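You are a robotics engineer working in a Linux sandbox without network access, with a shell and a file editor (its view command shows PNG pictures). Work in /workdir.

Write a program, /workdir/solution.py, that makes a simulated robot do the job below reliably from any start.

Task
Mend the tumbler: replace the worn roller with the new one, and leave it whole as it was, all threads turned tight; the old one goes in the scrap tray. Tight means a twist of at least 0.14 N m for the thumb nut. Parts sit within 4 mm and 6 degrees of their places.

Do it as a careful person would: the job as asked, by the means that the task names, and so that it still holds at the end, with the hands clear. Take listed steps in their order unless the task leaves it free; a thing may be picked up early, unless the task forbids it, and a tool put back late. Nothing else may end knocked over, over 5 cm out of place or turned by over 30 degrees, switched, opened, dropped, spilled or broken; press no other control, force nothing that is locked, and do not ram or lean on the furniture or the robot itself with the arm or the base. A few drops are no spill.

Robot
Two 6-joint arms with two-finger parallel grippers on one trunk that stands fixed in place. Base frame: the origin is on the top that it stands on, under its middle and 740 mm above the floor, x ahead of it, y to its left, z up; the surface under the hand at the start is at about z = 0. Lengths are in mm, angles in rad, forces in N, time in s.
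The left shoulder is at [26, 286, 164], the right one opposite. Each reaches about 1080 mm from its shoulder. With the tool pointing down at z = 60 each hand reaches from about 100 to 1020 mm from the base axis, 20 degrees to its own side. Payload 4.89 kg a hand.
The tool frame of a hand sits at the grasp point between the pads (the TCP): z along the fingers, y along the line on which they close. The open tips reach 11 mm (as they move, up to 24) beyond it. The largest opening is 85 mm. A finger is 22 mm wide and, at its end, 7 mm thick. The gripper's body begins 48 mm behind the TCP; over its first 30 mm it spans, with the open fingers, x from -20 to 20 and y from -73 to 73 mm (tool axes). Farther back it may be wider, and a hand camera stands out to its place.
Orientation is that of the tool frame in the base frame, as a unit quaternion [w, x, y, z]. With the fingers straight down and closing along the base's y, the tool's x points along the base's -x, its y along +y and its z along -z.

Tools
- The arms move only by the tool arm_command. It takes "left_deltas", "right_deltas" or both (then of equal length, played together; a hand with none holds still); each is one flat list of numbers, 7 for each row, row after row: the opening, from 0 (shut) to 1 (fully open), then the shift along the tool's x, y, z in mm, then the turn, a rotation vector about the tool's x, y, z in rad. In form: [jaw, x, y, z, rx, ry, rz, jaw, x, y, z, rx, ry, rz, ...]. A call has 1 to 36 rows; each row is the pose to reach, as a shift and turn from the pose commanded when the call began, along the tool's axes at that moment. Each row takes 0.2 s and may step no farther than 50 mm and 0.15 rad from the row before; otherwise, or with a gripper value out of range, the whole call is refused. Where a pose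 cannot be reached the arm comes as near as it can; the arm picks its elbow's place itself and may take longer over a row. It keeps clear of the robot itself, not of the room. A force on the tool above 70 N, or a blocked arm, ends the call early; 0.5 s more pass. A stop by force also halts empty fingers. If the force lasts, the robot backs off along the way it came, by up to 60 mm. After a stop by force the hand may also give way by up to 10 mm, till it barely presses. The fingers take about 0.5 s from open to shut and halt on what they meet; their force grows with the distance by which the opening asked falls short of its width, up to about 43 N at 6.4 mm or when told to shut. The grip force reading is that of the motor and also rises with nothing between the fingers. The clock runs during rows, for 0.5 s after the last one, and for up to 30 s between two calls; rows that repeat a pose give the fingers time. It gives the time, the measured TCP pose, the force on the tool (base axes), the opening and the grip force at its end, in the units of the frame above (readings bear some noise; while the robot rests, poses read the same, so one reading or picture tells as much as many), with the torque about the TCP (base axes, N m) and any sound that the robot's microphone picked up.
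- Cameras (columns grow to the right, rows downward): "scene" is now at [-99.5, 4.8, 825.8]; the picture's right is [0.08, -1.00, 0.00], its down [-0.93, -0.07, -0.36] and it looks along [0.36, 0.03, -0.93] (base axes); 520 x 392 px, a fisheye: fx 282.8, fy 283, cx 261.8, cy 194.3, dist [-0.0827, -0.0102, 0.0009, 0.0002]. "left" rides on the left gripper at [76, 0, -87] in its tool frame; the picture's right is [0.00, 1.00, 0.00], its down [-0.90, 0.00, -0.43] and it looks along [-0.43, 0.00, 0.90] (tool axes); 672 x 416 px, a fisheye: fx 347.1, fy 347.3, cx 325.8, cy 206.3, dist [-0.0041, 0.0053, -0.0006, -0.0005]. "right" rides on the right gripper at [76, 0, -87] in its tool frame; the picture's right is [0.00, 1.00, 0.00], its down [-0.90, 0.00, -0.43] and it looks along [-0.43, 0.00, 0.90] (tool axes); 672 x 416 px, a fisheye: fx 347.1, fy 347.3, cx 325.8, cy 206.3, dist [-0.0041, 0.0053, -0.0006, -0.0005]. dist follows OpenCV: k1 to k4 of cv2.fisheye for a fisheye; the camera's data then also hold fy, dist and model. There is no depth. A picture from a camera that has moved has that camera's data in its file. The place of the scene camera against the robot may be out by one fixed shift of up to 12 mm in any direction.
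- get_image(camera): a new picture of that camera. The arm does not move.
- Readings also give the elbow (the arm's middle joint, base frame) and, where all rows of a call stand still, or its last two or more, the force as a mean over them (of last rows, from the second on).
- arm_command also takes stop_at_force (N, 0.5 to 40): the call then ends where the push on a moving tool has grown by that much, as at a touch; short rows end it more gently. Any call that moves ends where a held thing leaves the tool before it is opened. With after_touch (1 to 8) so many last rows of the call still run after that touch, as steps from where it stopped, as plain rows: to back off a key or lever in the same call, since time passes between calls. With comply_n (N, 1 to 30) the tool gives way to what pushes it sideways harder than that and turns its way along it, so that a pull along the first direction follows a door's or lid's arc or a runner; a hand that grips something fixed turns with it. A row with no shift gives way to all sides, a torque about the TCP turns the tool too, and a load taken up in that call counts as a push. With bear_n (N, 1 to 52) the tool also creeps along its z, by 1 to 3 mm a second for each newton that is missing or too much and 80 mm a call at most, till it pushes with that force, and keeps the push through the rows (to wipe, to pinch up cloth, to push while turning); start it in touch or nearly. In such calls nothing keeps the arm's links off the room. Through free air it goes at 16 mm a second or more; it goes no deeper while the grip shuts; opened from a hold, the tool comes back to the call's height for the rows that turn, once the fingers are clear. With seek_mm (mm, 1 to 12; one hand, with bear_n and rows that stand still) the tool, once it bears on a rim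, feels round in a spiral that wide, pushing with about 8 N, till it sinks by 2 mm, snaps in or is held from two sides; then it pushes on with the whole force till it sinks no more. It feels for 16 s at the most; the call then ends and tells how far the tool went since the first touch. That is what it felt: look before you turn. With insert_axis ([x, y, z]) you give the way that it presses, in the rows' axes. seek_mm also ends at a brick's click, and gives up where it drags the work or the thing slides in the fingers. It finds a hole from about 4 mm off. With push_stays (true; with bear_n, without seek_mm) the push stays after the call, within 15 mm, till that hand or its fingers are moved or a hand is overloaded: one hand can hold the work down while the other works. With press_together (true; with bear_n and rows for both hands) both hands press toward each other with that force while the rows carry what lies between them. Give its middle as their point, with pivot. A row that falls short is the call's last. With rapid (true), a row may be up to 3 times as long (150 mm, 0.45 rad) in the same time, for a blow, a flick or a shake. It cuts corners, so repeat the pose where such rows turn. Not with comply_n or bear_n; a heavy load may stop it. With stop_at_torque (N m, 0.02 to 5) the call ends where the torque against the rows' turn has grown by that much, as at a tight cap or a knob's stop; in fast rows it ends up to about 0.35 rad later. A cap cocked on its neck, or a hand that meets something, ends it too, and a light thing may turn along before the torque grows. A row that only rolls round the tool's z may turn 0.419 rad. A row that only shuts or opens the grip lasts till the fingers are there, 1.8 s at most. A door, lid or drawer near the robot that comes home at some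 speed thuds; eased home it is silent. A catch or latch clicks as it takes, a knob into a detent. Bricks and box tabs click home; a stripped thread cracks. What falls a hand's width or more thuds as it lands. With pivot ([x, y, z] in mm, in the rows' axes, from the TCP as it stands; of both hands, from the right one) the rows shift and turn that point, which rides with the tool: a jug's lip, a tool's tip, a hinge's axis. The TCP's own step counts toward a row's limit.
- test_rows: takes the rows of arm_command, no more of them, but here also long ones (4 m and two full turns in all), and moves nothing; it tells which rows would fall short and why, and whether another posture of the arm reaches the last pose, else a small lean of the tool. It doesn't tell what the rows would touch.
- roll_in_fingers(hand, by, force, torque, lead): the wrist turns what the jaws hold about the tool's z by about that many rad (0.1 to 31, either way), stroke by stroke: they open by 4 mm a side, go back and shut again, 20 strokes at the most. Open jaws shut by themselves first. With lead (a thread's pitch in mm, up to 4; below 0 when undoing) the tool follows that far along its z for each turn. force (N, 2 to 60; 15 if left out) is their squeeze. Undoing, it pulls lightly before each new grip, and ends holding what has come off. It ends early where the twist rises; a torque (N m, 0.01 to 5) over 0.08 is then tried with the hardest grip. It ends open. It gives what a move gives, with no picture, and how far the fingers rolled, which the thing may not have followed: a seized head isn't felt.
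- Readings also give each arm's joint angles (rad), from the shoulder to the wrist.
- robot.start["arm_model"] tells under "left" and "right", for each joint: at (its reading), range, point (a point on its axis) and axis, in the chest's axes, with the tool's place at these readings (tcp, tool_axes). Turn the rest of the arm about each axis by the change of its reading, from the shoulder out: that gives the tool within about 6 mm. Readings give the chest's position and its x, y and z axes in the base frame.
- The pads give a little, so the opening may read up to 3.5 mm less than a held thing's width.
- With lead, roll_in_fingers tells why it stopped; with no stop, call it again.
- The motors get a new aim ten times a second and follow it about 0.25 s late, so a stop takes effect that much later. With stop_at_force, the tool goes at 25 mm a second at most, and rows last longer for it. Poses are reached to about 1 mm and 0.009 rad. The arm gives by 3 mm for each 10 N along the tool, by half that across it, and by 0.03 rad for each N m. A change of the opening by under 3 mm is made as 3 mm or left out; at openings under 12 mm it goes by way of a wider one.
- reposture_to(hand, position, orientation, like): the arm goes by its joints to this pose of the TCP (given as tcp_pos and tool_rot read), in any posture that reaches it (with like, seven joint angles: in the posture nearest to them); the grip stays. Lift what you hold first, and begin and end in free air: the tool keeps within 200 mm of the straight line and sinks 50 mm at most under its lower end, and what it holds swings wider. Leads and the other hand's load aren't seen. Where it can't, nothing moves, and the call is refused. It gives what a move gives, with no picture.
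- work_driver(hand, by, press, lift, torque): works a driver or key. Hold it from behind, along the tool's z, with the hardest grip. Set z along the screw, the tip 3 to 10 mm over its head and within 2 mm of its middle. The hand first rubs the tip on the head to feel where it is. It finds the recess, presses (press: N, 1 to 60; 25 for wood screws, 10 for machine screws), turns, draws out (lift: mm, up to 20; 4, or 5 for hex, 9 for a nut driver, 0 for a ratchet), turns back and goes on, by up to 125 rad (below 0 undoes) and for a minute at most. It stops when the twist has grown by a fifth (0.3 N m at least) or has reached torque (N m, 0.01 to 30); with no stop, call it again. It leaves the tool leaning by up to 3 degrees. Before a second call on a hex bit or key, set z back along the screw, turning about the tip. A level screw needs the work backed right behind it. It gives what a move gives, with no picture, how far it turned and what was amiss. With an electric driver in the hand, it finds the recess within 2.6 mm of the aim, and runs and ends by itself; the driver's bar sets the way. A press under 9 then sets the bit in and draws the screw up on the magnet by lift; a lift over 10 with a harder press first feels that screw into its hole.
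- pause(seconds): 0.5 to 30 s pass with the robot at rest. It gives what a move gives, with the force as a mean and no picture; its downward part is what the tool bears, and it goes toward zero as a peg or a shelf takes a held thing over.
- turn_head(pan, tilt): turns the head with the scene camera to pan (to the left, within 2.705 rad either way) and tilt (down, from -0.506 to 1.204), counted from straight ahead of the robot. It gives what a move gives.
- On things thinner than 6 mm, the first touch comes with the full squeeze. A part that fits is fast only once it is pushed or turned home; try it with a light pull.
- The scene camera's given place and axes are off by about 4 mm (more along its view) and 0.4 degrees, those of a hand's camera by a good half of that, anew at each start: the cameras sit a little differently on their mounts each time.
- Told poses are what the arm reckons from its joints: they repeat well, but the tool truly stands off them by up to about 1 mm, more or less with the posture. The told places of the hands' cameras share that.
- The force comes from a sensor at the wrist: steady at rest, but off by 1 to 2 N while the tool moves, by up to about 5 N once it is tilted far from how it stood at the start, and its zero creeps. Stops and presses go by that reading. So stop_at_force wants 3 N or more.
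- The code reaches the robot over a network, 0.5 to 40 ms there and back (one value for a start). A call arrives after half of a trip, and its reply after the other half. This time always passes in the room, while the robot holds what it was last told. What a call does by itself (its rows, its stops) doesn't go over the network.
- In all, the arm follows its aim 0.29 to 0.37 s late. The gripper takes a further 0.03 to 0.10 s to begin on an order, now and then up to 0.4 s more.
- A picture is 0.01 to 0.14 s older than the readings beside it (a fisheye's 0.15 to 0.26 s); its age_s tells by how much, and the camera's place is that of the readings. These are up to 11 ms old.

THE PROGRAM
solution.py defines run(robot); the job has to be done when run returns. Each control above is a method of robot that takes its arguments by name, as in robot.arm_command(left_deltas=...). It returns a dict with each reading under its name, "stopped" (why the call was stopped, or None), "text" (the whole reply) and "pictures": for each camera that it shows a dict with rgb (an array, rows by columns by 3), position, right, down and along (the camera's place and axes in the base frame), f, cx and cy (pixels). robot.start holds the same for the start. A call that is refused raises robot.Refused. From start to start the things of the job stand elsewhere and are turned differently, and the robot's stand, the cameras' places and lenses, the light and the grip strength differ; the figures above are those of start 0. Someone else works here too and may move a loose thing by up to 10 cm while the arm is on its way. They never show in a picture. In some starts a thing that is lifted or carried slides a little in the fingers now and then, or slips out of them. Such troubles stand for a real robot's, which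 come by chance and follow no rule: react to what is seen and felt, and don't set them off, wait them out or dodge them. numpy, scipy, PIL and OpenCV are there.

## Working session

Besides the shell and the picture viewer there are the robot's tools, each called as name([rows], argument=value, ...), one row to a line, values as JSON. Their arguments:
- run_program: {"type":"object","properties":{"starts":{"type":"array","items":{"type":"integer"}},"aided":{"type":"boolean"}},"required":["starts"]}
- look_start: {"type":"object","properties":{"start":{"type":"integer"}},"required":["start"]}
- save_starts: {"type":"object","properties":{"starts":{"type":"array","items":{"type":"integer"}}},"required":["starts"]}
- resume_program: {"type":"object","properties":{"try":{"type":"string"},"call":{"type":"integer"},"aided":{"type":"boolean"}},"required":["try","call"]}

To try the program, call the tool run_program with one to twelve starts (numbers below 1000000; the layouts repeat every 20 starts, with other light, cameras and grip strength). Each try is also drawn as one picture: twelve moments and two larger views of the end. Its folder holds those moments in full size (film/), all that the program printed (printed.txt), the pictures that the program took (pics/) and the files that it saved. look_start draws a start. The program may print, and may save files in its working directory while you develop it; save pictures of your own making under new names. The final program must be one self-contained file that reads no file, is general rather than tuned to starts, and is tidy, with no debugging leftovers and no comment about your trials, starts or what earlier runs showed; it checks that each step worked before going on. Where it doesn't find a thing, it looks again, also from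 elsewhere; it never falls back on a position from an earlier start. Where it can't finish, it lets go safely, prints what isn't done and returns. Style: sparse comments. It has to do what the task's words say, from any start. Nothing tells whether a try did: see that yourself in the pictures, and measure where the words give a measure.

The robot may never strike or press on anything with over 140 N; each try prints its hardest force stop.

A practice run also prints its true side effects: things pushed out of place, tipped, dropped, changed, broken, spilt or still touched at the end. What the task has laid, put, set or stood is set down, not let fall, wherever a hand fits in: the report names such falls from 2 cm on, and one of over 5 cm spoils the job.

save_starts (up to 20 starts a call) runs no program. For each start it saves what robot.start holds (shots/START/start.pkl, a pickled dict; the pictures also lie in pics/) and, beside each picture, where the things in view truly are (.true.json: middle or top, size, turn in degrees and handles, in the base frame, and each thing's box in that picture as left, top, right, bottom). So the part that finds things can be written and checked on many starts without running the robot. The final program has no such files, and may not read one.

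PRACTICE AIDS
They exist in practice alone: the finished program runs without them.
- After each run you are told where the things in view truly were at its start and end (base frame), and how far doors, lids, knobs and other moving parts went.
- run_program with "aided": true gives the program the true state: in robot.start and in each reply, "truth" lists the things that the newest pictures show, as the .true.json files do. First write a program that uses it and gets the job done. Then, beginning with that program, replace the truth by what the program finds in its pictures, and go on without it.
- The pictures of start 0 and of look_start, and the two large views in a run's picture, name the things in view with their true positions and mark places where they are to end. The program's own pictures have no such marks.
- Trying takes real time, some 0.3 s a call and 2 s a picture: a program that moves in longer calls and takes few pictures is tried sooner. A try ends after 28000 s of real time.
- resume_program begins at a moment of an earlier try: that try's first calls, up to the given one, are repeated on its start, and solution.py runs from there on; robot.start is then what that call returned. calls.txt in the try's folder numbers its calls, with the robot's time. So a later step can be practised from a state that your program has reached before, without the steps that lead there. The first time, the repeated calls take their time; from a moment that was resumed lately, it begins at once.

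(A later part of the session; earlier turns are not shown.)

View /tmp/m.png

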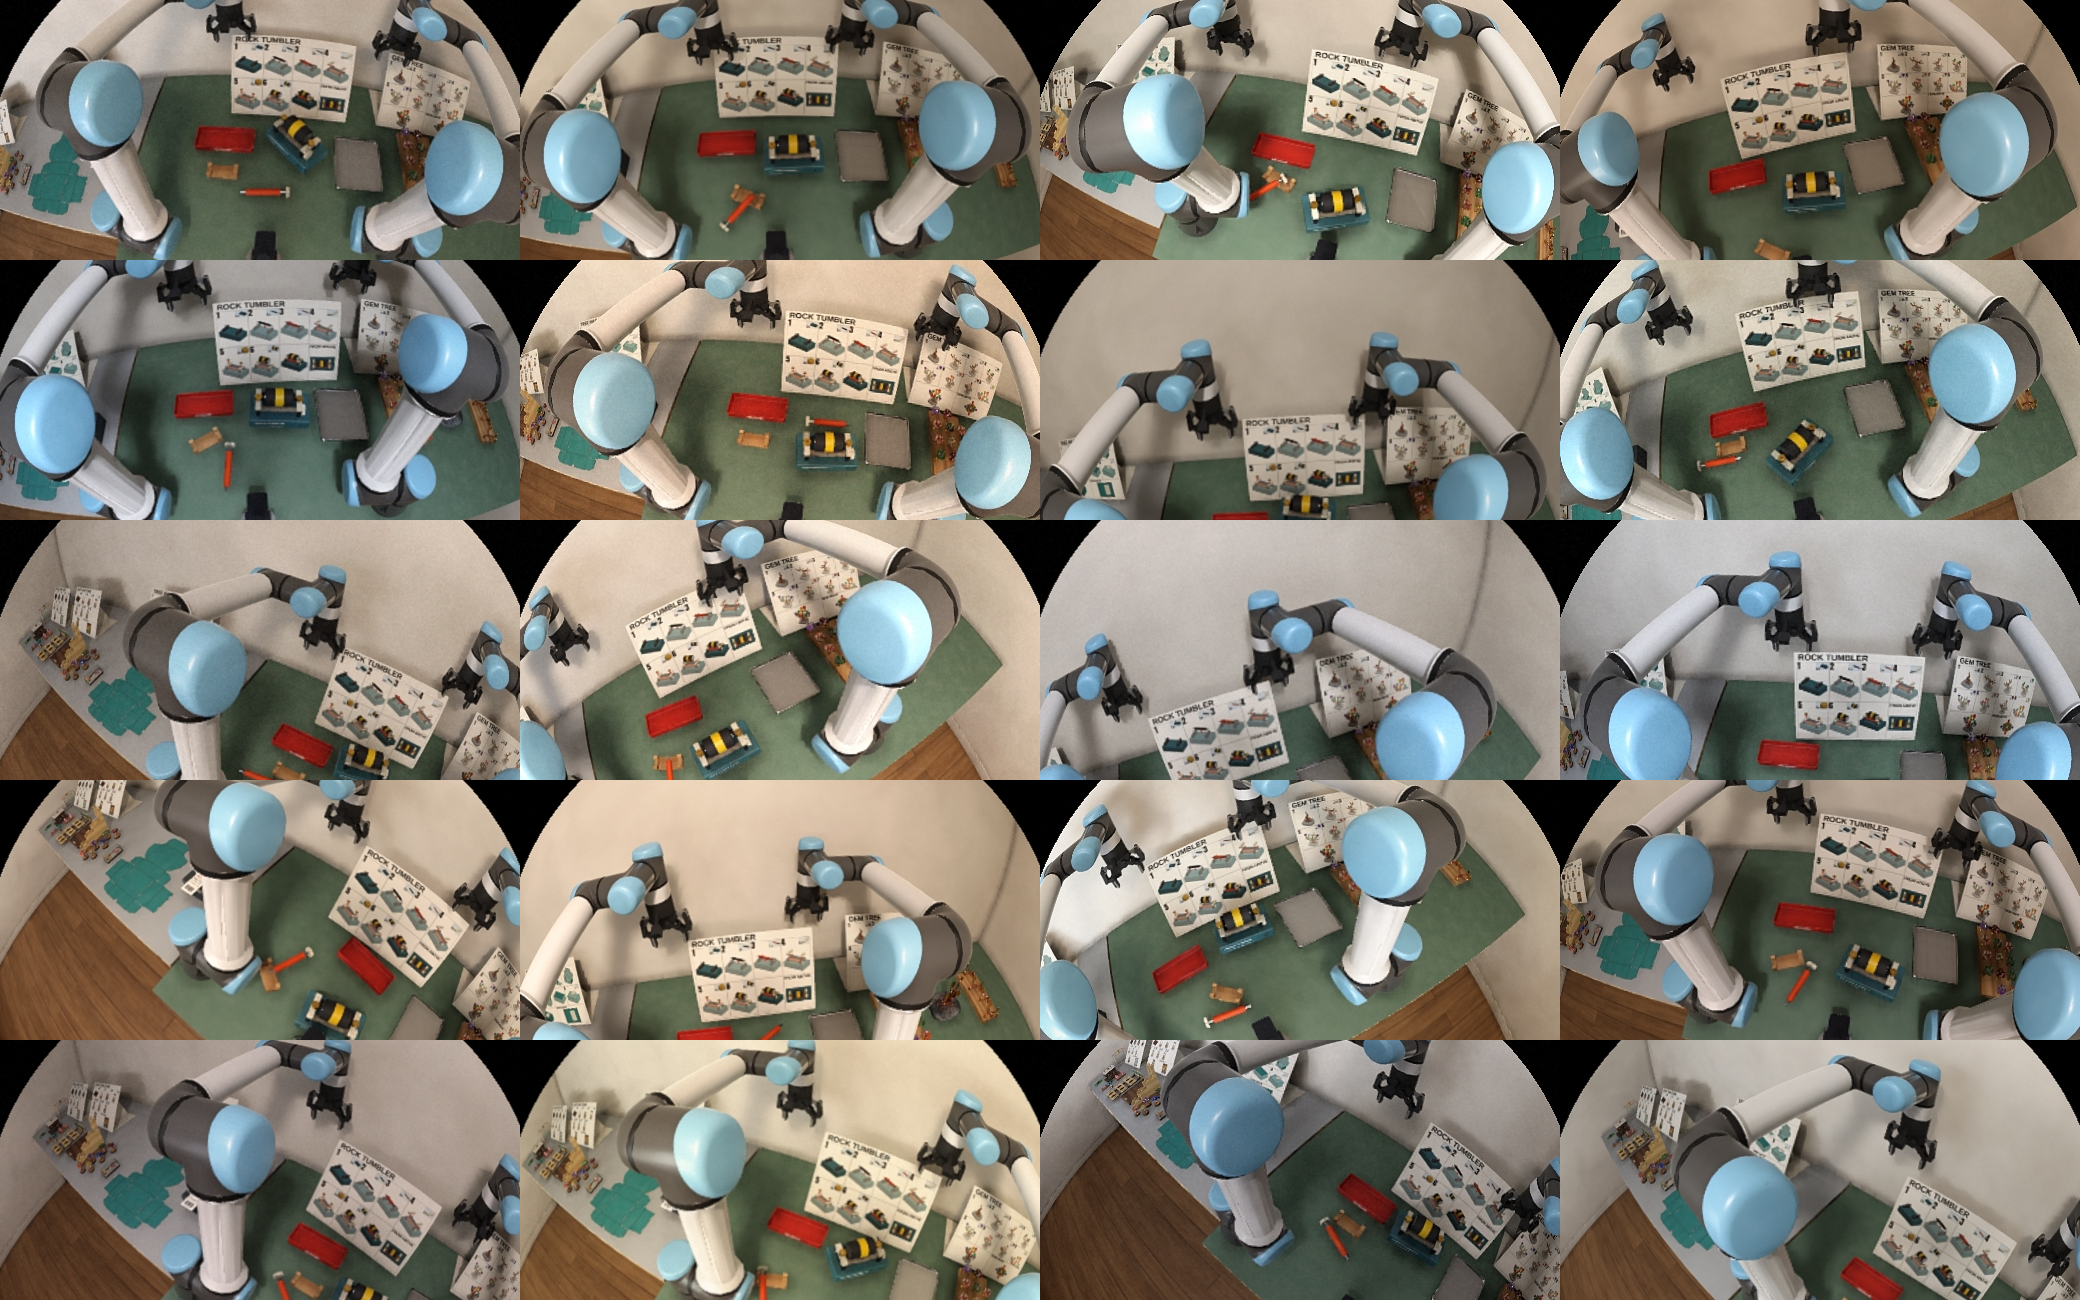

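```bash
mkdir -p /workdir/dev; cd /workdir; cat > dev/base.py <<'EOF'
import numpy as np, cv2, pickle
from scipy.spatial.transform import Rotation as Rot

def quat_R(q):
    return Rot.from_quat([q[1], q[2], q[3], q[0]]).as_matrix()

def R_quat(R):
    x, y, z, w = Rot.from_matrix(R).as_quat()
    return [float(w), float(x), float(y), float(z)]

def down(yaw, pitch=0.0):
    """Fingers down; yaw 0 has the camera on the robot's side."""
    return (Rot.from_euler('z', yaw) * Rot.from_euler('y', np.pi + pitch)).as_matrix()

class Arm:
    def __init__(s, robot, hand):
        s.robot, s.hand = robot, hand
        s.jaw = 1.0
        s.take(robot.start)
        s.jaw = min(1.0, s.gap/85)
    def take(s, r):
        h = s.hand
        s.r = r
        s.p = np.array(r[h + '_tcp_pos'], float)
        s.R = quat_R(r[h + '_tool_rot'])
        s.f = np.array(r[h + '_ft_force'], float)
        s.tq = np.array(r[h + '_ft_torque'], float)
        s.gap = r[h + '_finger_gap']
        s.q = np.array(r[h + '_joint angles'])
        return r
    def cmd(s, rows, **kw):
        return s.take(s.robot.arm_command(**{s.hand + '_deltas': [float(v) for r in rows for v in r]}, **kw))
    def move(s, p=None, R=None, jaw=None, step=40, astep=0.13, hold=0, **kw):
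        p = s.p if p is None else np.array(p, float)
        R = s.R if R is None else R
        if jaw is not None: s.jaw = jaw
        while True:
            d = s.R.T @ (p - s.p)
            w = Rot.from_matrix(s.R.T @ R).as_rotvec()
            n = max(1, int(np.ceil(max(np.linalg.norm(d) / step, np.linalg.norm(w) / astep))))
            rows = [[s.jaw, *(d * k / n), *(w * k / n)] for k in range(1, n + 1)]
            rows += [rows[-1]] * hold
            r = s.cmd(rows[:36], **kw)
            if len(rows) <= 36 or r['stopped']: return r
    def look(s):
        r = s.robot.get_image(camera=s.hand)
        return r
EOF
cat > dev/ex1.py <<'EOF'
def run(robot):
    T = {}
    for t in robot.start['truth']:
        T.setdefault(t['name'], t)
    b = T['rock tumbler base']
    c = np.array(b['centre']); yaw = np.radians(b['yaw'] + 90)
    A = Arm(robot, 'right'); L = Arm(robot, 'left')
    out = []
    r = L.move([400, 330, 320])
    print(r['text']); print(r.keys(), r['pictures'].keys())
    def view(target, yaw, pitch, dist):
        R = down(yaw, pitch)
        cam = np.array(target) - R @ np.array([-0.43, 0, 0.90]) * dist
        p = cam - R @ np.array([76, 0, -87])
        r = A.move(p, R)
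        print(p.round(), A.p, A.q, r['stopped'])
        r = A.look()
        out.append(r)
    A.move([c[0], c[1]-100, 330])
    lf = T['leaflet']['centre']
    view([lf[0], lf[1]-90, 140], 0, -0.5, 300)
    view([lf[0], lf[1]+90, 140], 0, -0.5, 300)
    top = [c[0], c[1], 90]
    view(top, yaw, 0.0, 230)
    view(top, yaw, 0.44, 200)
    view(top, yaw, -0.6, 220)
    view(top, yaw+np.pi/2, 0.0, 220)
    view(top, yaw+np.pi/2, -0.5, 220)
    view(top, yaw, 0.0, 260)
    view(top, yaw-np.pi/2, 0.0, 220)
    view(top, yaw, 0.0, 260)
    A.move([300,-330,320], down(0))
    n = T['new roller']
    A = L
    A.move([n['centre'][0], n['centre'][1], 300])
    view(n['centre'], np.radians(n['yaw']-90), 0.3, 170)
    view(n['centre'], np.radians(n['yaw']-90), -0.3, 170)
    print(out[-1]['text'])
    pickle.dump(out, open('views.pkl', 'wb'))
EOF
cat dev/base.py dev/ex1.py > solution.py
```

```text
(no output)
```

run_program(starts=[11], aided=true)

```text
start 11: the program ran to its end; ended at 37 s after 28 calls; force stops 0; side effects: none; picture: runs/002_start11/film.png
truly, at the start (base frame, mm): rock tumbler base middle [197.0, -89.0, 51.0], turned -78.0 degrees; black idle roller middle [217.0, -80.0, 70.0], turned -78.0 degrees; new roller middle [161.0, 156.0, 12.0], turned 79.0 degrees; bearing keeper middle [183.0, -23.0, 83.0], turned -78.0 degrees; bearing keeper middle [208.0, -145.0, 83.0], turned -78.0 degrees; tumbler barrel middle [196.0, -84.0, 101.0], turned -78.0 degrees; thumb nut middle [208.0, -145.0, 97.0], turned -78.0 degrees; worn roller middle [175.0, -93.0, 70.0], turned -78.0 degrees; scrap tray top [351.0, 165.0, 4.0], turned -90.0 degrees; leaflet middle [532.0, -54.0, 133.0], turned -86.0 degrees; scrap tray middle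 [351.0, 165.0, 14.0], turned -90.0 degrees; purple amethyst sprig middle [438.0, -490.0, 36.0], turned -90.0 degrees; orange carnelian sprig middle [377.0, -490.0, 36.0], turned -90.0 degrees; steel parts tray middle [301.0, -295.0, 7.0], turned -90.0 degrees; red garnet sprig middle [438.0, -550.0, 36.0], turned -90.0 degrees; leaflet middle [580.0, -600.0, 133.0], turned -90.0 degrees
truly, at the end (base frame, mm): rock tumbler base middle [197.0, -89.0, 51.0], turned -78.0 degrees; black idle roller middle [217.0, -80.0, 70.0], turned -78.0 degrees; new roller middle [161.0, 156.0, 12.0], turned 79.0 degrees; bearing keeper middle [183.0, -23.0, 83.0], turned -78.0 degrees; bearing keeper middle [208.0, -145.0, 83.0], turned -78.0 degrees; tumbler barrel middle [196.0, -84.0, 101.0], turned -78.0 degrees; thumb nut middle [183.0, -24.0, 97.0], turned -78.0 degrees; thumb nut middle [208.0, -145.0, 97.0], turned -78.0 degrees; worn roller middle [175.0, -93.0, 70.0], turned -78.0 degrees; scrap tray top [351.0, 165.0, 4.0], turned -90.0 degrees; roller cradle middle [207.0, 116.0, 13.0], turned -79.0 degrees; scrap tray middle [351.0, 165.0, 14.0], turned -90.0 degrees; orange carnelian sprig middle [316.0, -490.0, 36.0], turned -90.0 degrees; green aventurine sprig middle [255.0, -490.0, 36.0], turned -90.0 degrees; steel parts tray middle [301.0, -295.0, 7.0], turned -90.0 degrees; orange carnelian sprig middle [377.0, -490.0, 36.0], turned -90.0 degrees
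t: 1.9
left_tcp_pos: [400.0, 329.5, 320.0]
left_tool_rot: [0.001, 0.0, 1.0, -0.002]
left_ft_force: [0.3, -0.2, 0.3]
left_ft_torque: [0.03, 0.03, 0.01]
left_finger_gap: 85.1
left_grasp_force: 0.1
left_joint angles: [-0.133, -0.405, 0.0, 1.957, 1.553, 1.567, -0.133]
left_elbow: [-105.0, 391.0, 554.9]
right_tcp_pos: [539.3, -255.7, 335.2]
right_tool_rot: [0.001, 0.0, 1.0, 0.0]
right_ft_force: [0.0, 0.1, -0.1]
right_ft_torque: [0.0, 0.0, 0.0]
right_finger_gap: 85.1
right_grasp_force: 0.1
right_joint angles: [0.063, -0.009, 0.0, 1.611, 1.604, 1.573, 0.063]
right_elbow: [56.1, -413.0, 589.1]
left joints allow a turn about the tool's z of: [2.793, -3.142]
chest position: [0.1, 0.1, 164.0]
chest axes: [[1.0, 0.0001, 0.0], [-0.0001, 1.0, 0.0], [0.0, 0.0, 1.0]]
head pan, tilt: [0.096, 0.937]
dict_keys(['stopped', 'text', 't', 'left_tcp_pos', 'left_tool_rot', 'left_ft_force', 'left_ft_torque', 'left_finger_gap', 'left_grasp_force', 'left_joint angles', 'left_elbow', 'right_tcp_pos', 'right_tool_rot', 'right_ft_force', 'right_ft_torque', 'right_finger_gap', 'right_grasp_force', 'right_joint angles', 'right_elbow', "left joints allow a turn about the tool's z of", 'chest position', 'chest axes', 'head pan, tilt', 'truth', 'pictures']) dict_keys([])
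[ 398. -144.  275.] [ 397.  -143.6  274.3] [ 0.504 -0.321  0.     2.206  2.321  1.801  0.457] None
[398.  36. 275.] [397.1  36.9 274.4] [0.855 0.065 0.    1.861 2.272 1.948 0.785] None
[175. -94. 210.] [175.2 -94.9 209.1] [ 0.833 -0.386  0.     2.232  1.85   1.573  0.62 ] None
[227. -83. 178.] [226.9 -83.  178.5] [ 0.623 -0.059  0.     2.026  1.553  1.398  0.375] None
[ 121. -105.  171.] [ 120.2 -104.7  171.3] [ 1.354 -0.386  0.     2.536  2.426  2.112  1.068] None
[ 201. -107.  201.] [ 201.5 -107.   200.5] [ 0.745 -0.377  0.     2.248  1.862  1.571 -1.033] None
[ 211. -157.  178.] [ 211.1 -157.3  178.8] [ 0.079 -0.785  0.     2.529  1.677  1.07  -1.723] None
[162. -96. 237.] [162.5 -96.1 236.8] [ 0.86  -0.417  0.     2.178  1.759  1.573  0.653] None
[193. -71. 201.] [193.6 -70.9 200.4] [ 0.841 -0.288  0.     2.194  1.908  1.574  2.208] None
[162. -96. 237.] [161.2 -96.3 237.6] [ 0.862 -0.421  0.     2.176  1.756  1.571  0.651] None
[183. 152.  74.] [182.1 151.   74.8] [ 0.569 -0.202  0.     2.454  1.969  1.461  0.361] None
[145. 159.  76.] [145.3 159.5  75.2] [ 0.934 -0.435  0.     2.749  2.541  1.768  0.717] None
taken
```

```bash
cd /workdir; ls -R runs/002_start11 | head -70; cat runs/002_start11/calls.txt | cut -c1-200 | head -8
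```

```text
runs/002_start11:
calls.txt
film
film.png
pics
printed.txt
solution.py
views.pkl

runs/002_start11/film:
00_0s.png
01_6s.png
02_6s.png
03_12s.png
04_17s.png
05_17s.png
06_25s.png
07_25s.png
08_31s.png
09_37s.png
10_37s.png
11_37s.png

runs/002_start11/pics:
000_left.json
000_left.png
000_right.json
000_right.png
000_scene.json
000_scene.png
005_right.json
005_right.png
007_right.json
007_right.png
009_right.json
009_right.png
012_right.json
012_right.png
014_right.json
014_right.png
017_right.json
017_right.png
019_right.json
019_right.png
021_right.json
021_right.png
024_right.json
024_right.png
026_right.json
026_right.png
031_left.json
031_left.png
034_left.json
034_left.png
1 1.9 s arm_command
2 4.3 s arm_command
3 6.2 s arm_command
4 6.2 s get_image
5 7.9 s arm_command
6 7.9 s get_image
7 10.1 s arm_command
8 10.1 s get_image
```

```bash
cd /workdir; cat > dev/mont.py <<'EOF'
import sys, numpy as np
from PIL import Image
def mont(files, cols, scale=1.0, out='/tmp/m.png', crop=None, rot=False):
    ims=[Image.open(f).convert('RGB') if isinstance(f,str) else Image.fromarray(f) for f in files]
    if crop: ims=[i.crop(crop) for i in ims]
    if rot: ims=[i.rotate(180) for i in ims]
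    ims=[i.resize((int(i.width*scale),int(i.height*scale)),Image.LANCZOS) for i in ims]
    w=max(i.width for i in ims);h=max(i.height for i in ims)
    rows=(len(ims)+cols-1)//cols
    M=Image.new('RGB',(w*cols,h*rows))
    for k,i in enumerate(ims): M.paste(i,((k%cols)*w,(k//cols)*h))
    M.save(out)
if __name__=='__main__':
    mont(sys.argv[4:],int(sys.argv[1]),float(sys.argv[2]),sys.argv[3])
EOF
cd runs/002_start11/pics; python3 -c "
import sys; sys.path.insert(0,'/workdir/dev')
from mont import mont
mont(['005_right.png','007_right.png'],1,2,'/tmp/a.png',rot=True)
mont(['009_right.png','012_right.png','014_right.png','017_right.png','019_right.png','024_right.png'],2,2.2,'/tmp/b.png',crop=(120,60,540,340),rot=True)
mont(['031_left.png','034_left.png'],1,2,'/tmp/c.png',rot=True)
"
```

```text
(no output)
```

View /tmp/a.png

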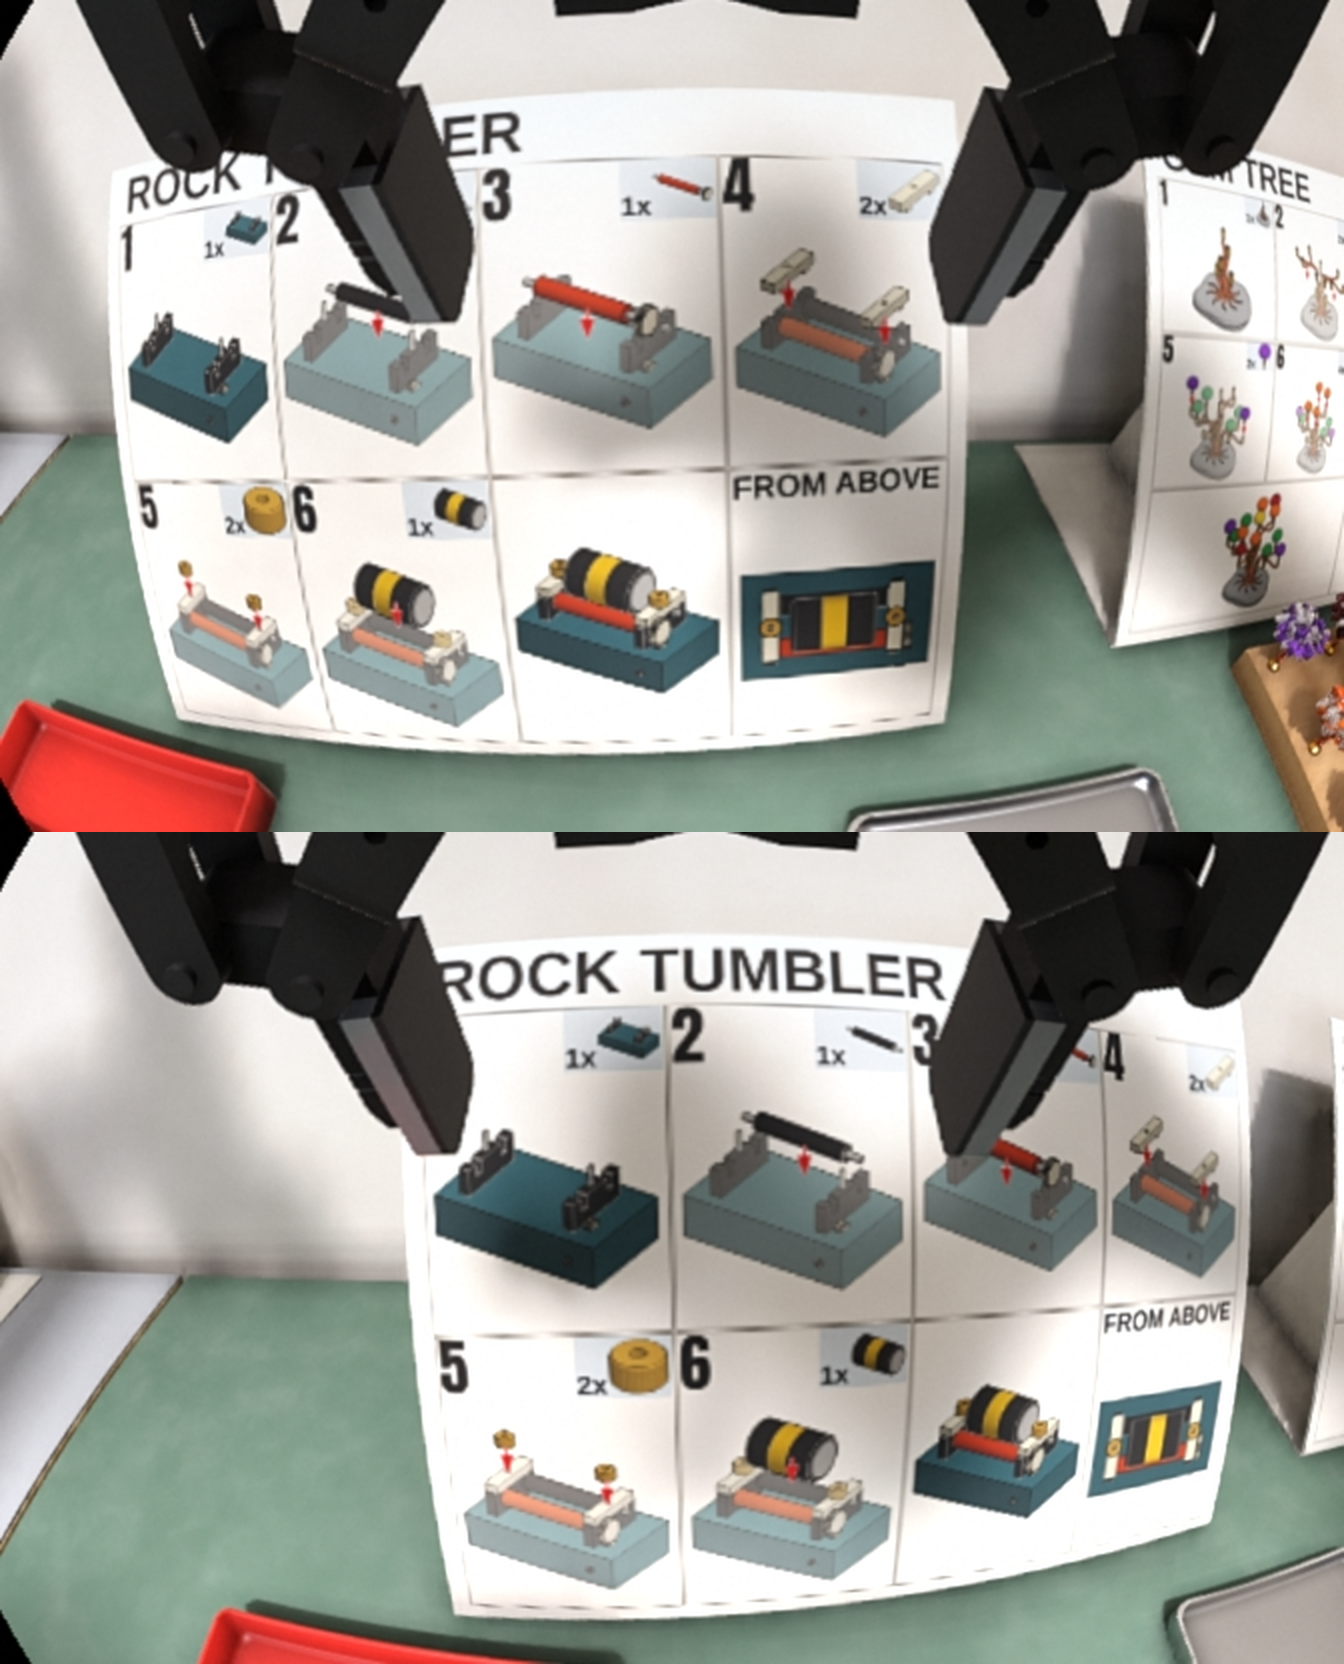

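View /tmp/b.png

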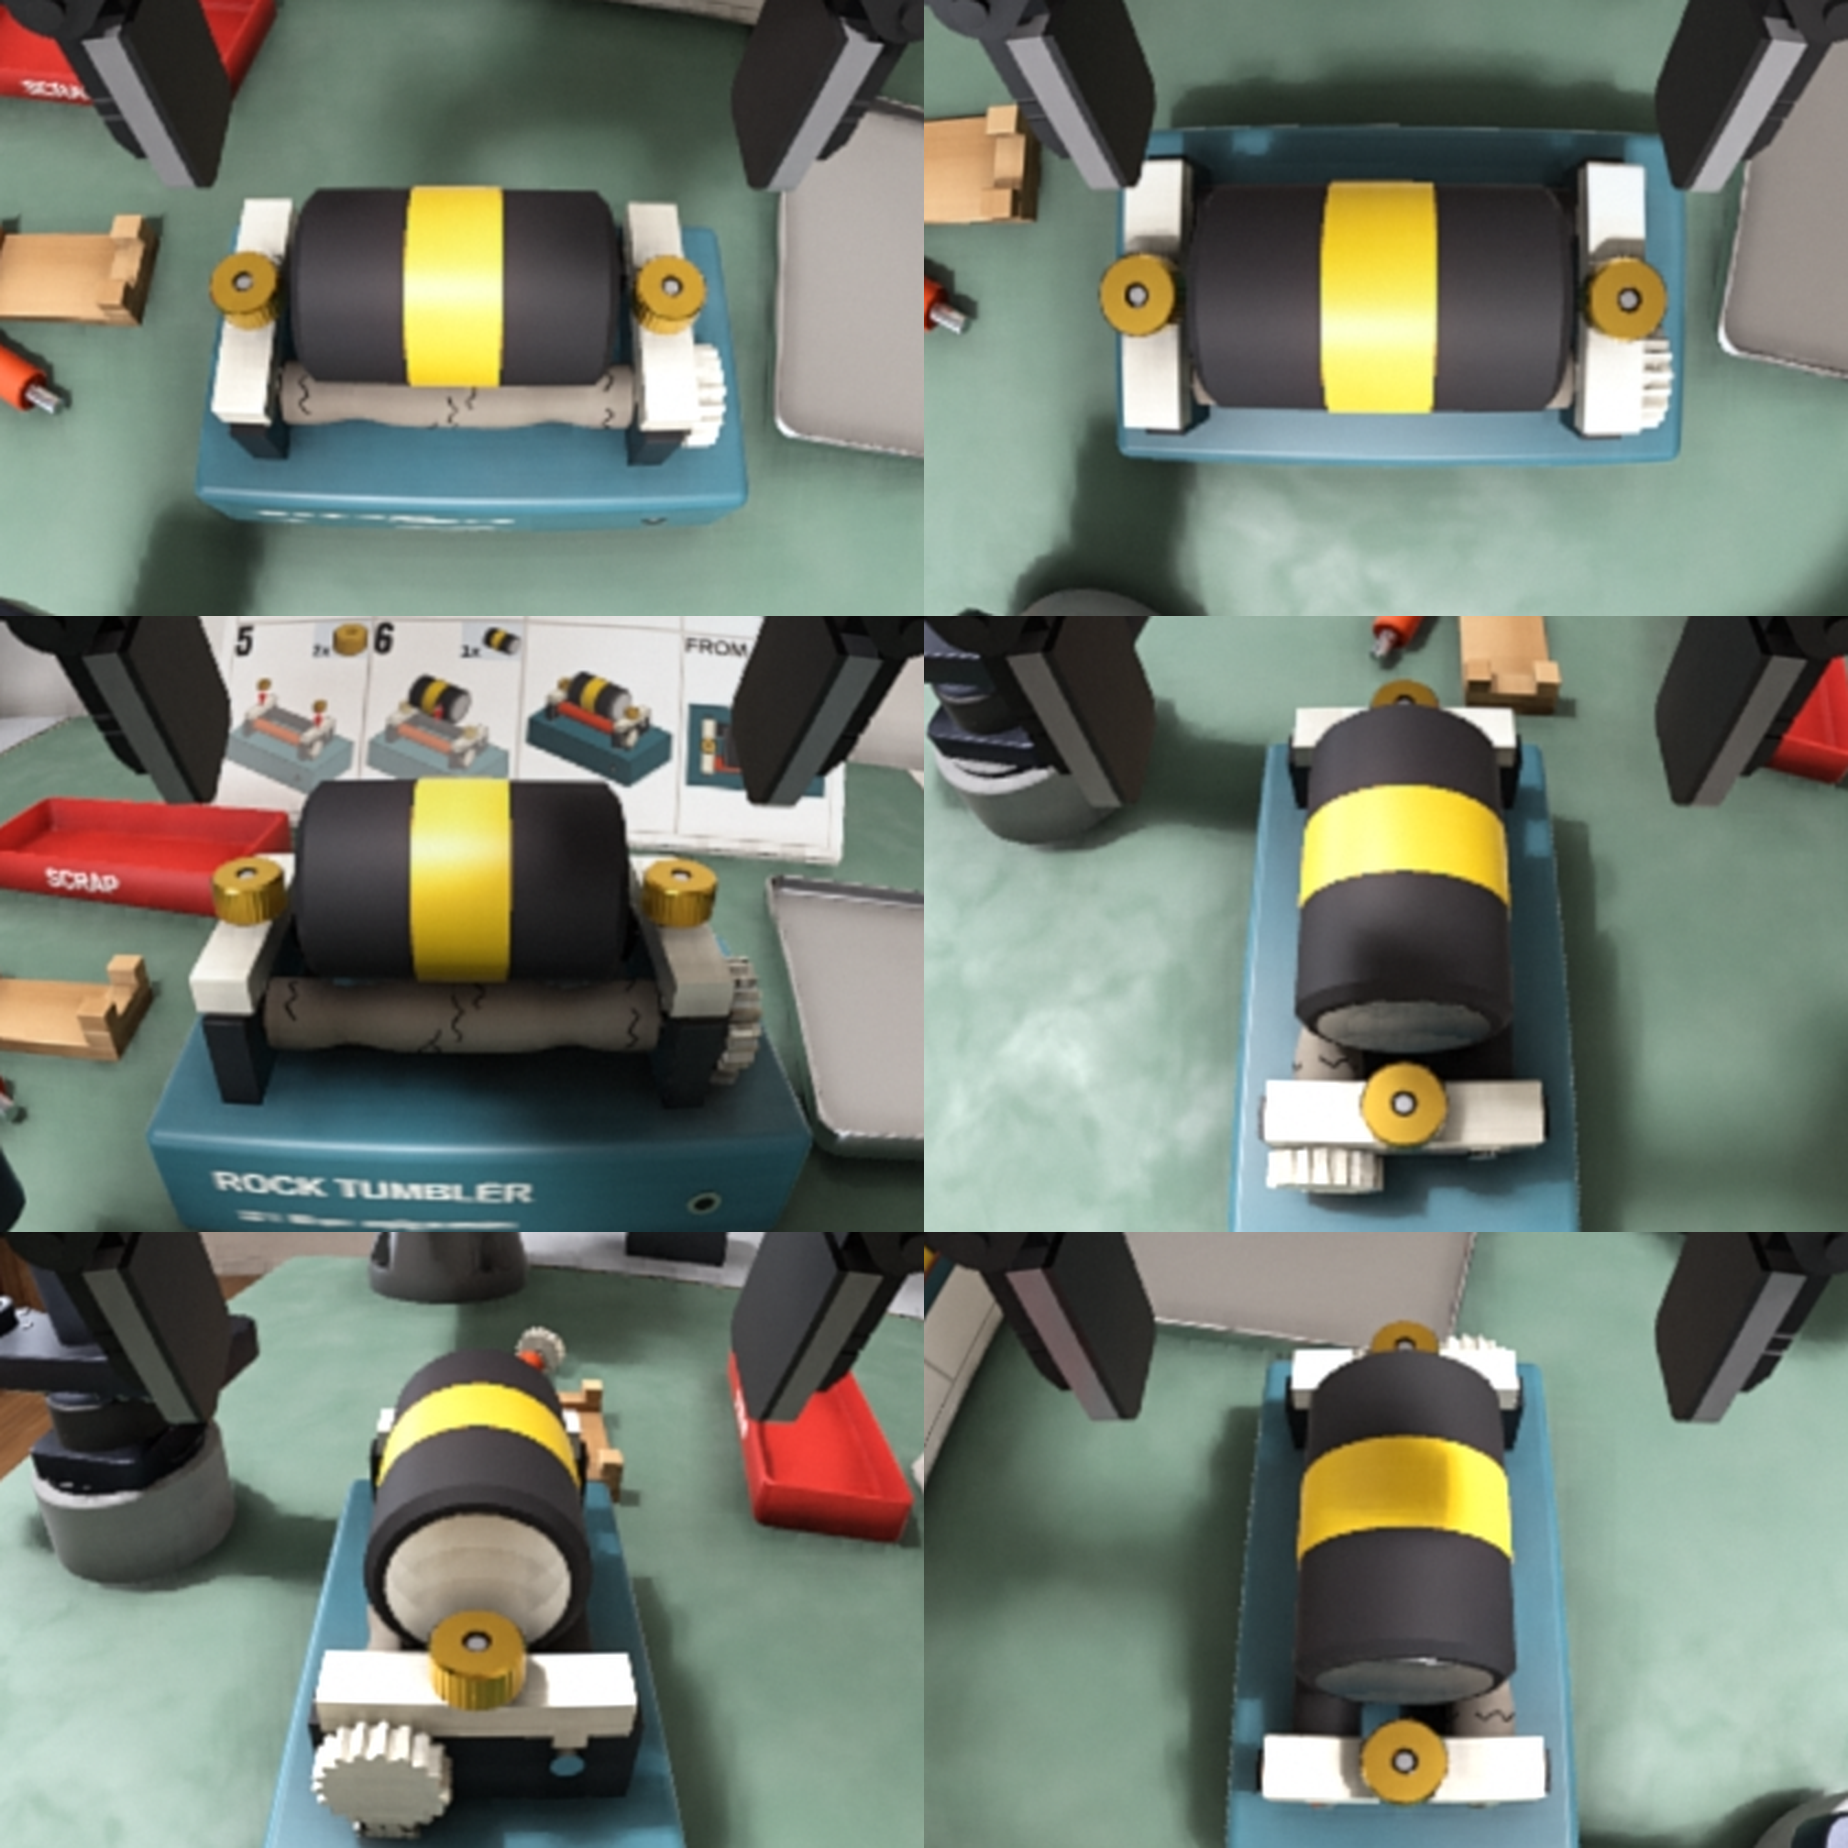

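View /tmp/c.png

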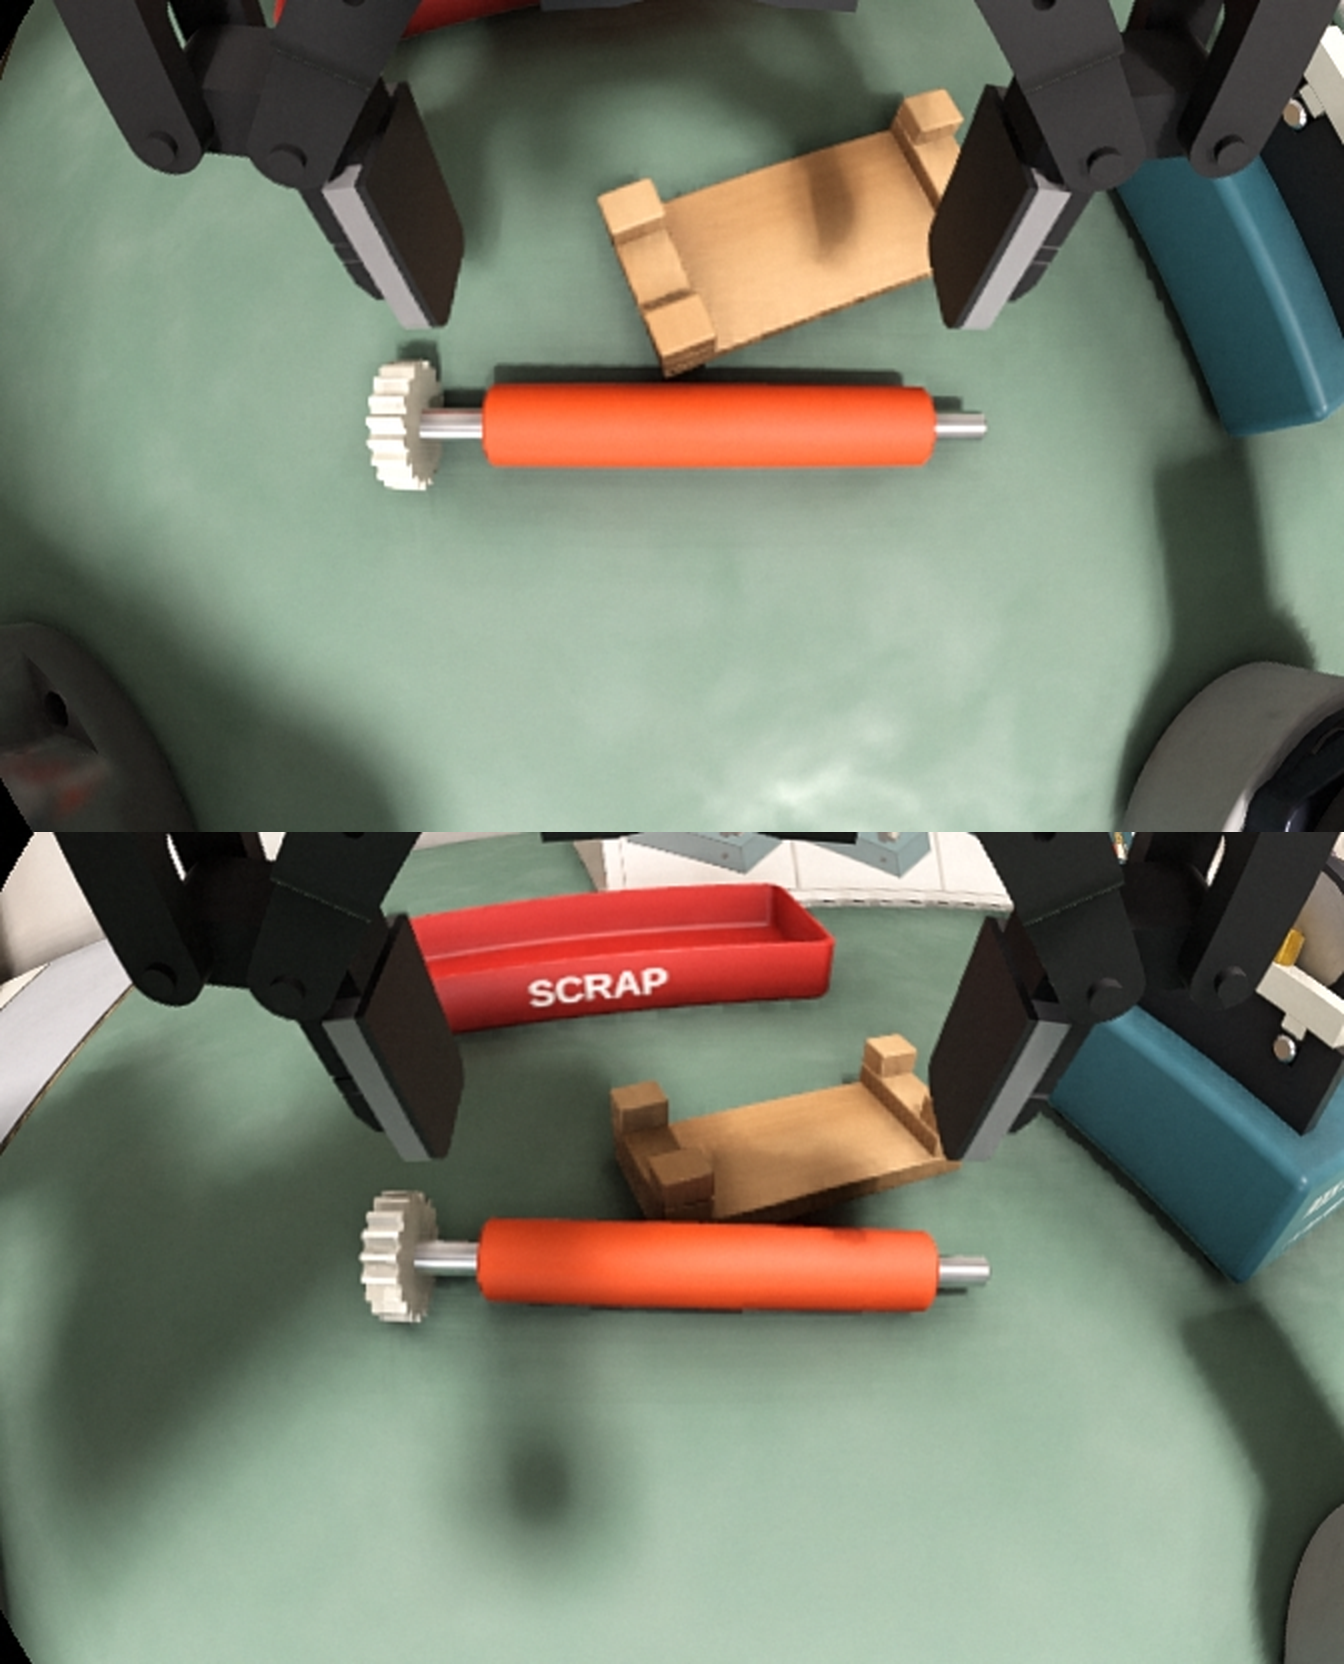

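```bash
cd /workdir; cat > dev/ex2.py <<'EOF'
def brief(A, r, tag=''):
    lines = [l for l in r['text'].split('\n') if not l.startswith(('left_','right_','chest','head','t:')) and 'joints allow' not in l]
    print(tag, 't', r['t'], 'p', A.p, 'f', A.f, 'tq', A.tq, 'gap', A.gap, r[A.hand+'_grasp_force'], 'q7', A.q[-1], 'stop', r['stopped'], lines)

def run(robot):
    T = {}
    for t in robot.start['truth']:
        T.setdefault(t['name'], t)
    b = T['rock tumbler base']
    yaw = np.radians(b['yaw'])
    u = np.array([np.cos(yaw), np.sin(yaw), 0]); v = np.array([-u[1], u[0], 0])
    c = np.array(T['tumbler barrel']['centre']) * [1,1,0]
    Z = np.array([0,0,1.])
    A = Arm(robot, 'right'); L = Arm(robot, 'left')
    out = []
    r = L.move([400, 330, 320])
    A.take(r)
    A.move([c[0], c[1], 330])
    # read the label
    R = down(yaw+np.pi/2, -0.7)
    tgt = c - 55*v + 25*Z
    cam = tgt - R @ np.array([-0.43, 0, 0.90]) * 170
    A.move(c - 100*v + 200*Z, R)
    A.move(cam - R @ np.array([76, 0, -87]), R); A.look()
    A.move(c - 100*v + 200*Z, R)
    R = down(yaw)
    tgt = c + 190*Z
    r = A.move(tgt, R); brief(A, r, 'above'); print(A.p - tgt)
    r = A.take(robot.pause(seconds=1)); print(A.p - tgt, Rot.from_matrix(R.T@A.R).as_rotvec())
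    for k in range(3):
        r = A.move(tgt, R); print(A.p - tgt, Rot.from_matrix(R.T@A.R).as_rotvec())
    A.look()
    r = A.move(c + 110*Z, R, jaw=0.88, step=20); brief(A, r, 'down')
    r = A.move(jaw=0.0); brief(A, r, 'shut')
    r = A.move(c + 190*Z, R, step=20, hold=3); brief(A, r, 'lift')
    A.look()
    tr = np.array(T['steel parts tray']['centre']) * [1,1,0]
    bp = tr + [0, -55, 0]
    r = A.move(bp + 190*Z, down(0)); brief(A, r, 'carry')
    r = A.move(bp + 55*Z); brief(A, r, 'low')
    r = A.move(bp + 30*Z, step=5, stop_at_force=4); brief(A, r, 'touch')
    r = A.move(jaw=0.85); brief(A, r, 'open')
    r = A.move(bp + 190*Z); A.look()
    n = c + 62*u
    r = A.move(n + 190*Z, R); 
    r = A.move(n + 140*Z, R, jaw=0.45); A.look()
    r = A.move(n + 117.5*Z, R, step=10); brief(A, r, 'at nut')
    r = A.move(n + 117.5*Z, R, step=10); brief(A, r, 'at nut')
    A.look()
    for k in range(4):
        r = A.take(robot.roll_in_fingers(hand='right', by=-12, force=40, lead=-1.0)); brief(A, r, 'roll')
        r = A.look()
        print([t for t in r['truth'] if t['name']=='thumb nut'])
        if A.gap < 22: break
    r = A.move(A.p + 30*Z, jaw=A.gap/85 - 0.05, step=10, stop_at_force=10); brief(A, r, 'lift')
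    r = A.look()
    print([t for t in r['truth'] if t['name']=='thumb nut'])
EOF
cat dev/base.py dev/ex2.py > solution.py
```

```text
(no output)
```

run_program(starts=[1], aided=true)

```text
start 1: the program ran to its end; ended at 230 s after 38 calls; force stops 0; side effects: tumbler nut1 is still touched; picture: runs/003_start1/film.png
truly, at the start (base frame, mm): rock tumbler base middle [338.0, -60.0, 51.0], turned -88.0 degrees; black idle roller middle [360.0, -54.0, 70.0], turned -88.0 degrees; new roller middle [162.0, 110.0, 17.0], turned 139.0 degrees; bearing keeper middle [336.0, 8.0, 83.0], turned -88.0 degrees; bearing keeper middle [340.0, -117.0, 83.0], turned -88.0 degrees; tumbler barrel middle [338.0, -55.0, 101.0], turned -88.0 degrees; thumb nut middle [336.0, 7.0, 97.0], turned -88.0 degrees; thumb nut middle [340.0, -117.0, 97.0], turned -88.0 degrees; worn roller middle [316.0, -60.0, 70.0], turned -88.0 degrees; scrap tray top [401.0, 165.0, 4.0], turned -90.0 degrees; leaflet middle [616.0, -9.0, 133.0], turned -91.0 degrees; scrap tray middle [401.0, 165.0, 14.0], turned -90.0 degrees; purple amethyst sprig middle [488.0, -490.0, 36.0], turned -90.0 degrees; steel parts tray middle [351.0, -295.0, 7.0], turned -90.0 degrees; orange carnelian sprig middle [427.0, -490.0, 36.0], turned -90.0 degrees; red garnet sprig middle [488.0, -550.0, 36.0], turned -90.0 degrees
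truly, at the end (base frame, mm): rock tumbler base middle [337.0, -60.0, 51.0], turned -89.0 degrees; black idle roller middle [359.0, -55.0, 70.0], turned -89.0 degrees; new roller middle [162.0, 110.0, 17.0], turned 139.0 degrees; bearing keeper middle [336.0, 7.0, 83.0], turned -89.0 degrees; bearing keeper middle [338.0, -117.0, 83.0], turned -89.0 degrees; tumbler barrel middle [351.0, -350.0, 31.0], turned 0.0 degrees; thumb nut middle [336.0, 7.0, 97.0], turned -89.0 degrees; thumb nut middle [338.0, -117.0, 138.0], turned 3.0 degrees; worn roller middle [315.0, -60.0, 70.0], turned -89.0 degrees; scrap tray top [401.0, 165.0, 4.0], turned -90.0 degrees; steel parts tray middle [351.0, -295.0, 7.0], turned -90.0 degrees; roller cradle middle [205.0, 85.0, 13.0], turned -112.0 degrees; leaflet middle [616.0, -9.0, 133.0], turned -91.0 degrees; scrap tray middle [401.0, 165.0, 14.0], turned -90.0 degrees; orange carnelian sprig middle [366.0, -490.0, 36.0], turned -90.0 degrees; green aventurine sprig middle [305.0, -490.0, 36.0], turned -90.0 degrees
.1] tq [-0.1   0.06  0.02] gap 72.2 0.1 q7 -0.23 stop None []
at nut t 35.3 p [ 340.2 -116.6  118. ] f [-0.4  0.3  0.4] tq [-0.03 -0.05  0.01] gap 37.8 0.0 q7 2.026 stop None []
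at nut t 36.2 p [ 340.1 -116.8  116.7] f [-0.4 -0.2 -0.4] tq [ 0.03 -0.07 -0.01] gap 37.8 0.0 q7 2.032 stop None []
roll t 91.0 p [ 338.7 -117.   118.8] f [-0.1  0.4  0.1] tq [-0.05 -0.01 -0.02] gap 32.4 0.1 q7 -0.541 stop None ['fingers rolled: -12.008', 'strokes: 5']
[{'name': 'thumb nut', 'centre': [336.0, 7.0, 97.0], 'size': [21.0, 21.0, 12.0], 'yaw': -89.0, 'tilt': 0, 'foot_top_z': [91.0, 103.0]}, {'name': 'thumb nut', 'centre': [339.0, -117.0, 99.0], 'size': [21.0, 21.0, 12.0], 'yaw': -121.0, 'tilt': 0, 'foot_top_z': [93.0, 105.0]}]
roll t 158.0 p [ 338.7 -116.6  120.6] f [-0.2  0.2  0.4] tq [-0.03 -0.04  0.  ] gap 32.4 0.0 q7 0.028 stop None ['fingers rolled: -12.008', 'strokes: 6']
[{'name': 'thumb nut', 'centre': [336.0, 7.0, 97.0], 'size': [21.0, 21.0, 12.0], 'yaw': -89.0, 'tilt': 0, 'foot_top_z': [91.0, 103.0]}, {'name': 'thumb nut', 'centre': [339.0, -117.0, 101.0], 'size': [21.0, 21.0, 12.0], 'yaw': -153.0, 'tilt': 0, 'foot_top_z': [95.0, 107.0]}]
roll t 210.8 p [ 338.4 -117.   122.1] f [ 0.   0.8 -0.5] tq [-0.13 -0.02 -0.01] gap 32.4 0.2 q7 -2.543 stop None ['fingers rolled: -12.008', 'strokes: 5']
[{'name': 'thumb nut', 'centre': [336.0, 7.0, 97.0], 'size': [21.0, 21.0, 12.0], 'yaw': -89.0, 'tilt': 0, 'foot_top_z': [91.0, 103.0]}, {'name': 'thumb nut', 'centre': [338.0, -117.0, 103.0], 'size': [21.0, 21.0, 12.0], 'yaw': 174.0, 'tilt': 0, 'foot_top_z': [97.0, 109.0]}]
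roll t 228.5 p [ 338.  -117.   126.8] f [-0.3  0.  -0.6] tq [-0.01 -0.06 -0.02] gap 21.1 39.9 q7 -2.716 stop it has come off its thread and is still held ['fingers rolled: -3.316', 'strokes: 2', 'stopped: it has come off its thread and is still held']
[{'name': 'thumb nut', 'centre': [336.0, 7.0, 97.0], 'size': [21.0, 21.0, 12.0], 'yaw': -89.0, 'tilt': 0, 'foot_top_z': [91.0, 103.0]}, {'name': 'thumb nut', 'centre': [338.0, -117.0, 108.0], 'size': [21.0, 21.0, 12.0], 'yaw': 3.0, 'tilt': 0, 'foot_top_z': [102.0, 114.0]}]
lift t 230.4 p [ 338.1 -117.3  157.4] f [-0.5  0.6 -1. ] tq [-0.1  -0.09 -0.01] gap 21.1 20.8 q7 -2.716 stop None []
[{'name': 'thumb nut', 'centre': [336.0, 7.0, 97.0], 'size': [21.0, 21.0, 12.0], 'yaw': -89.0, 'tilt': 0, 'foot_top_z': [91.0, 103.0]}, {'name': 'thumb nut', 'centre': [338.0, -117.0, 138.0], 'size': [21.0, 21.0, 12.0], 'yaw': 3.0, 'tilt': 0, 'foot_top_z': [132.0, 144.0]}]
```

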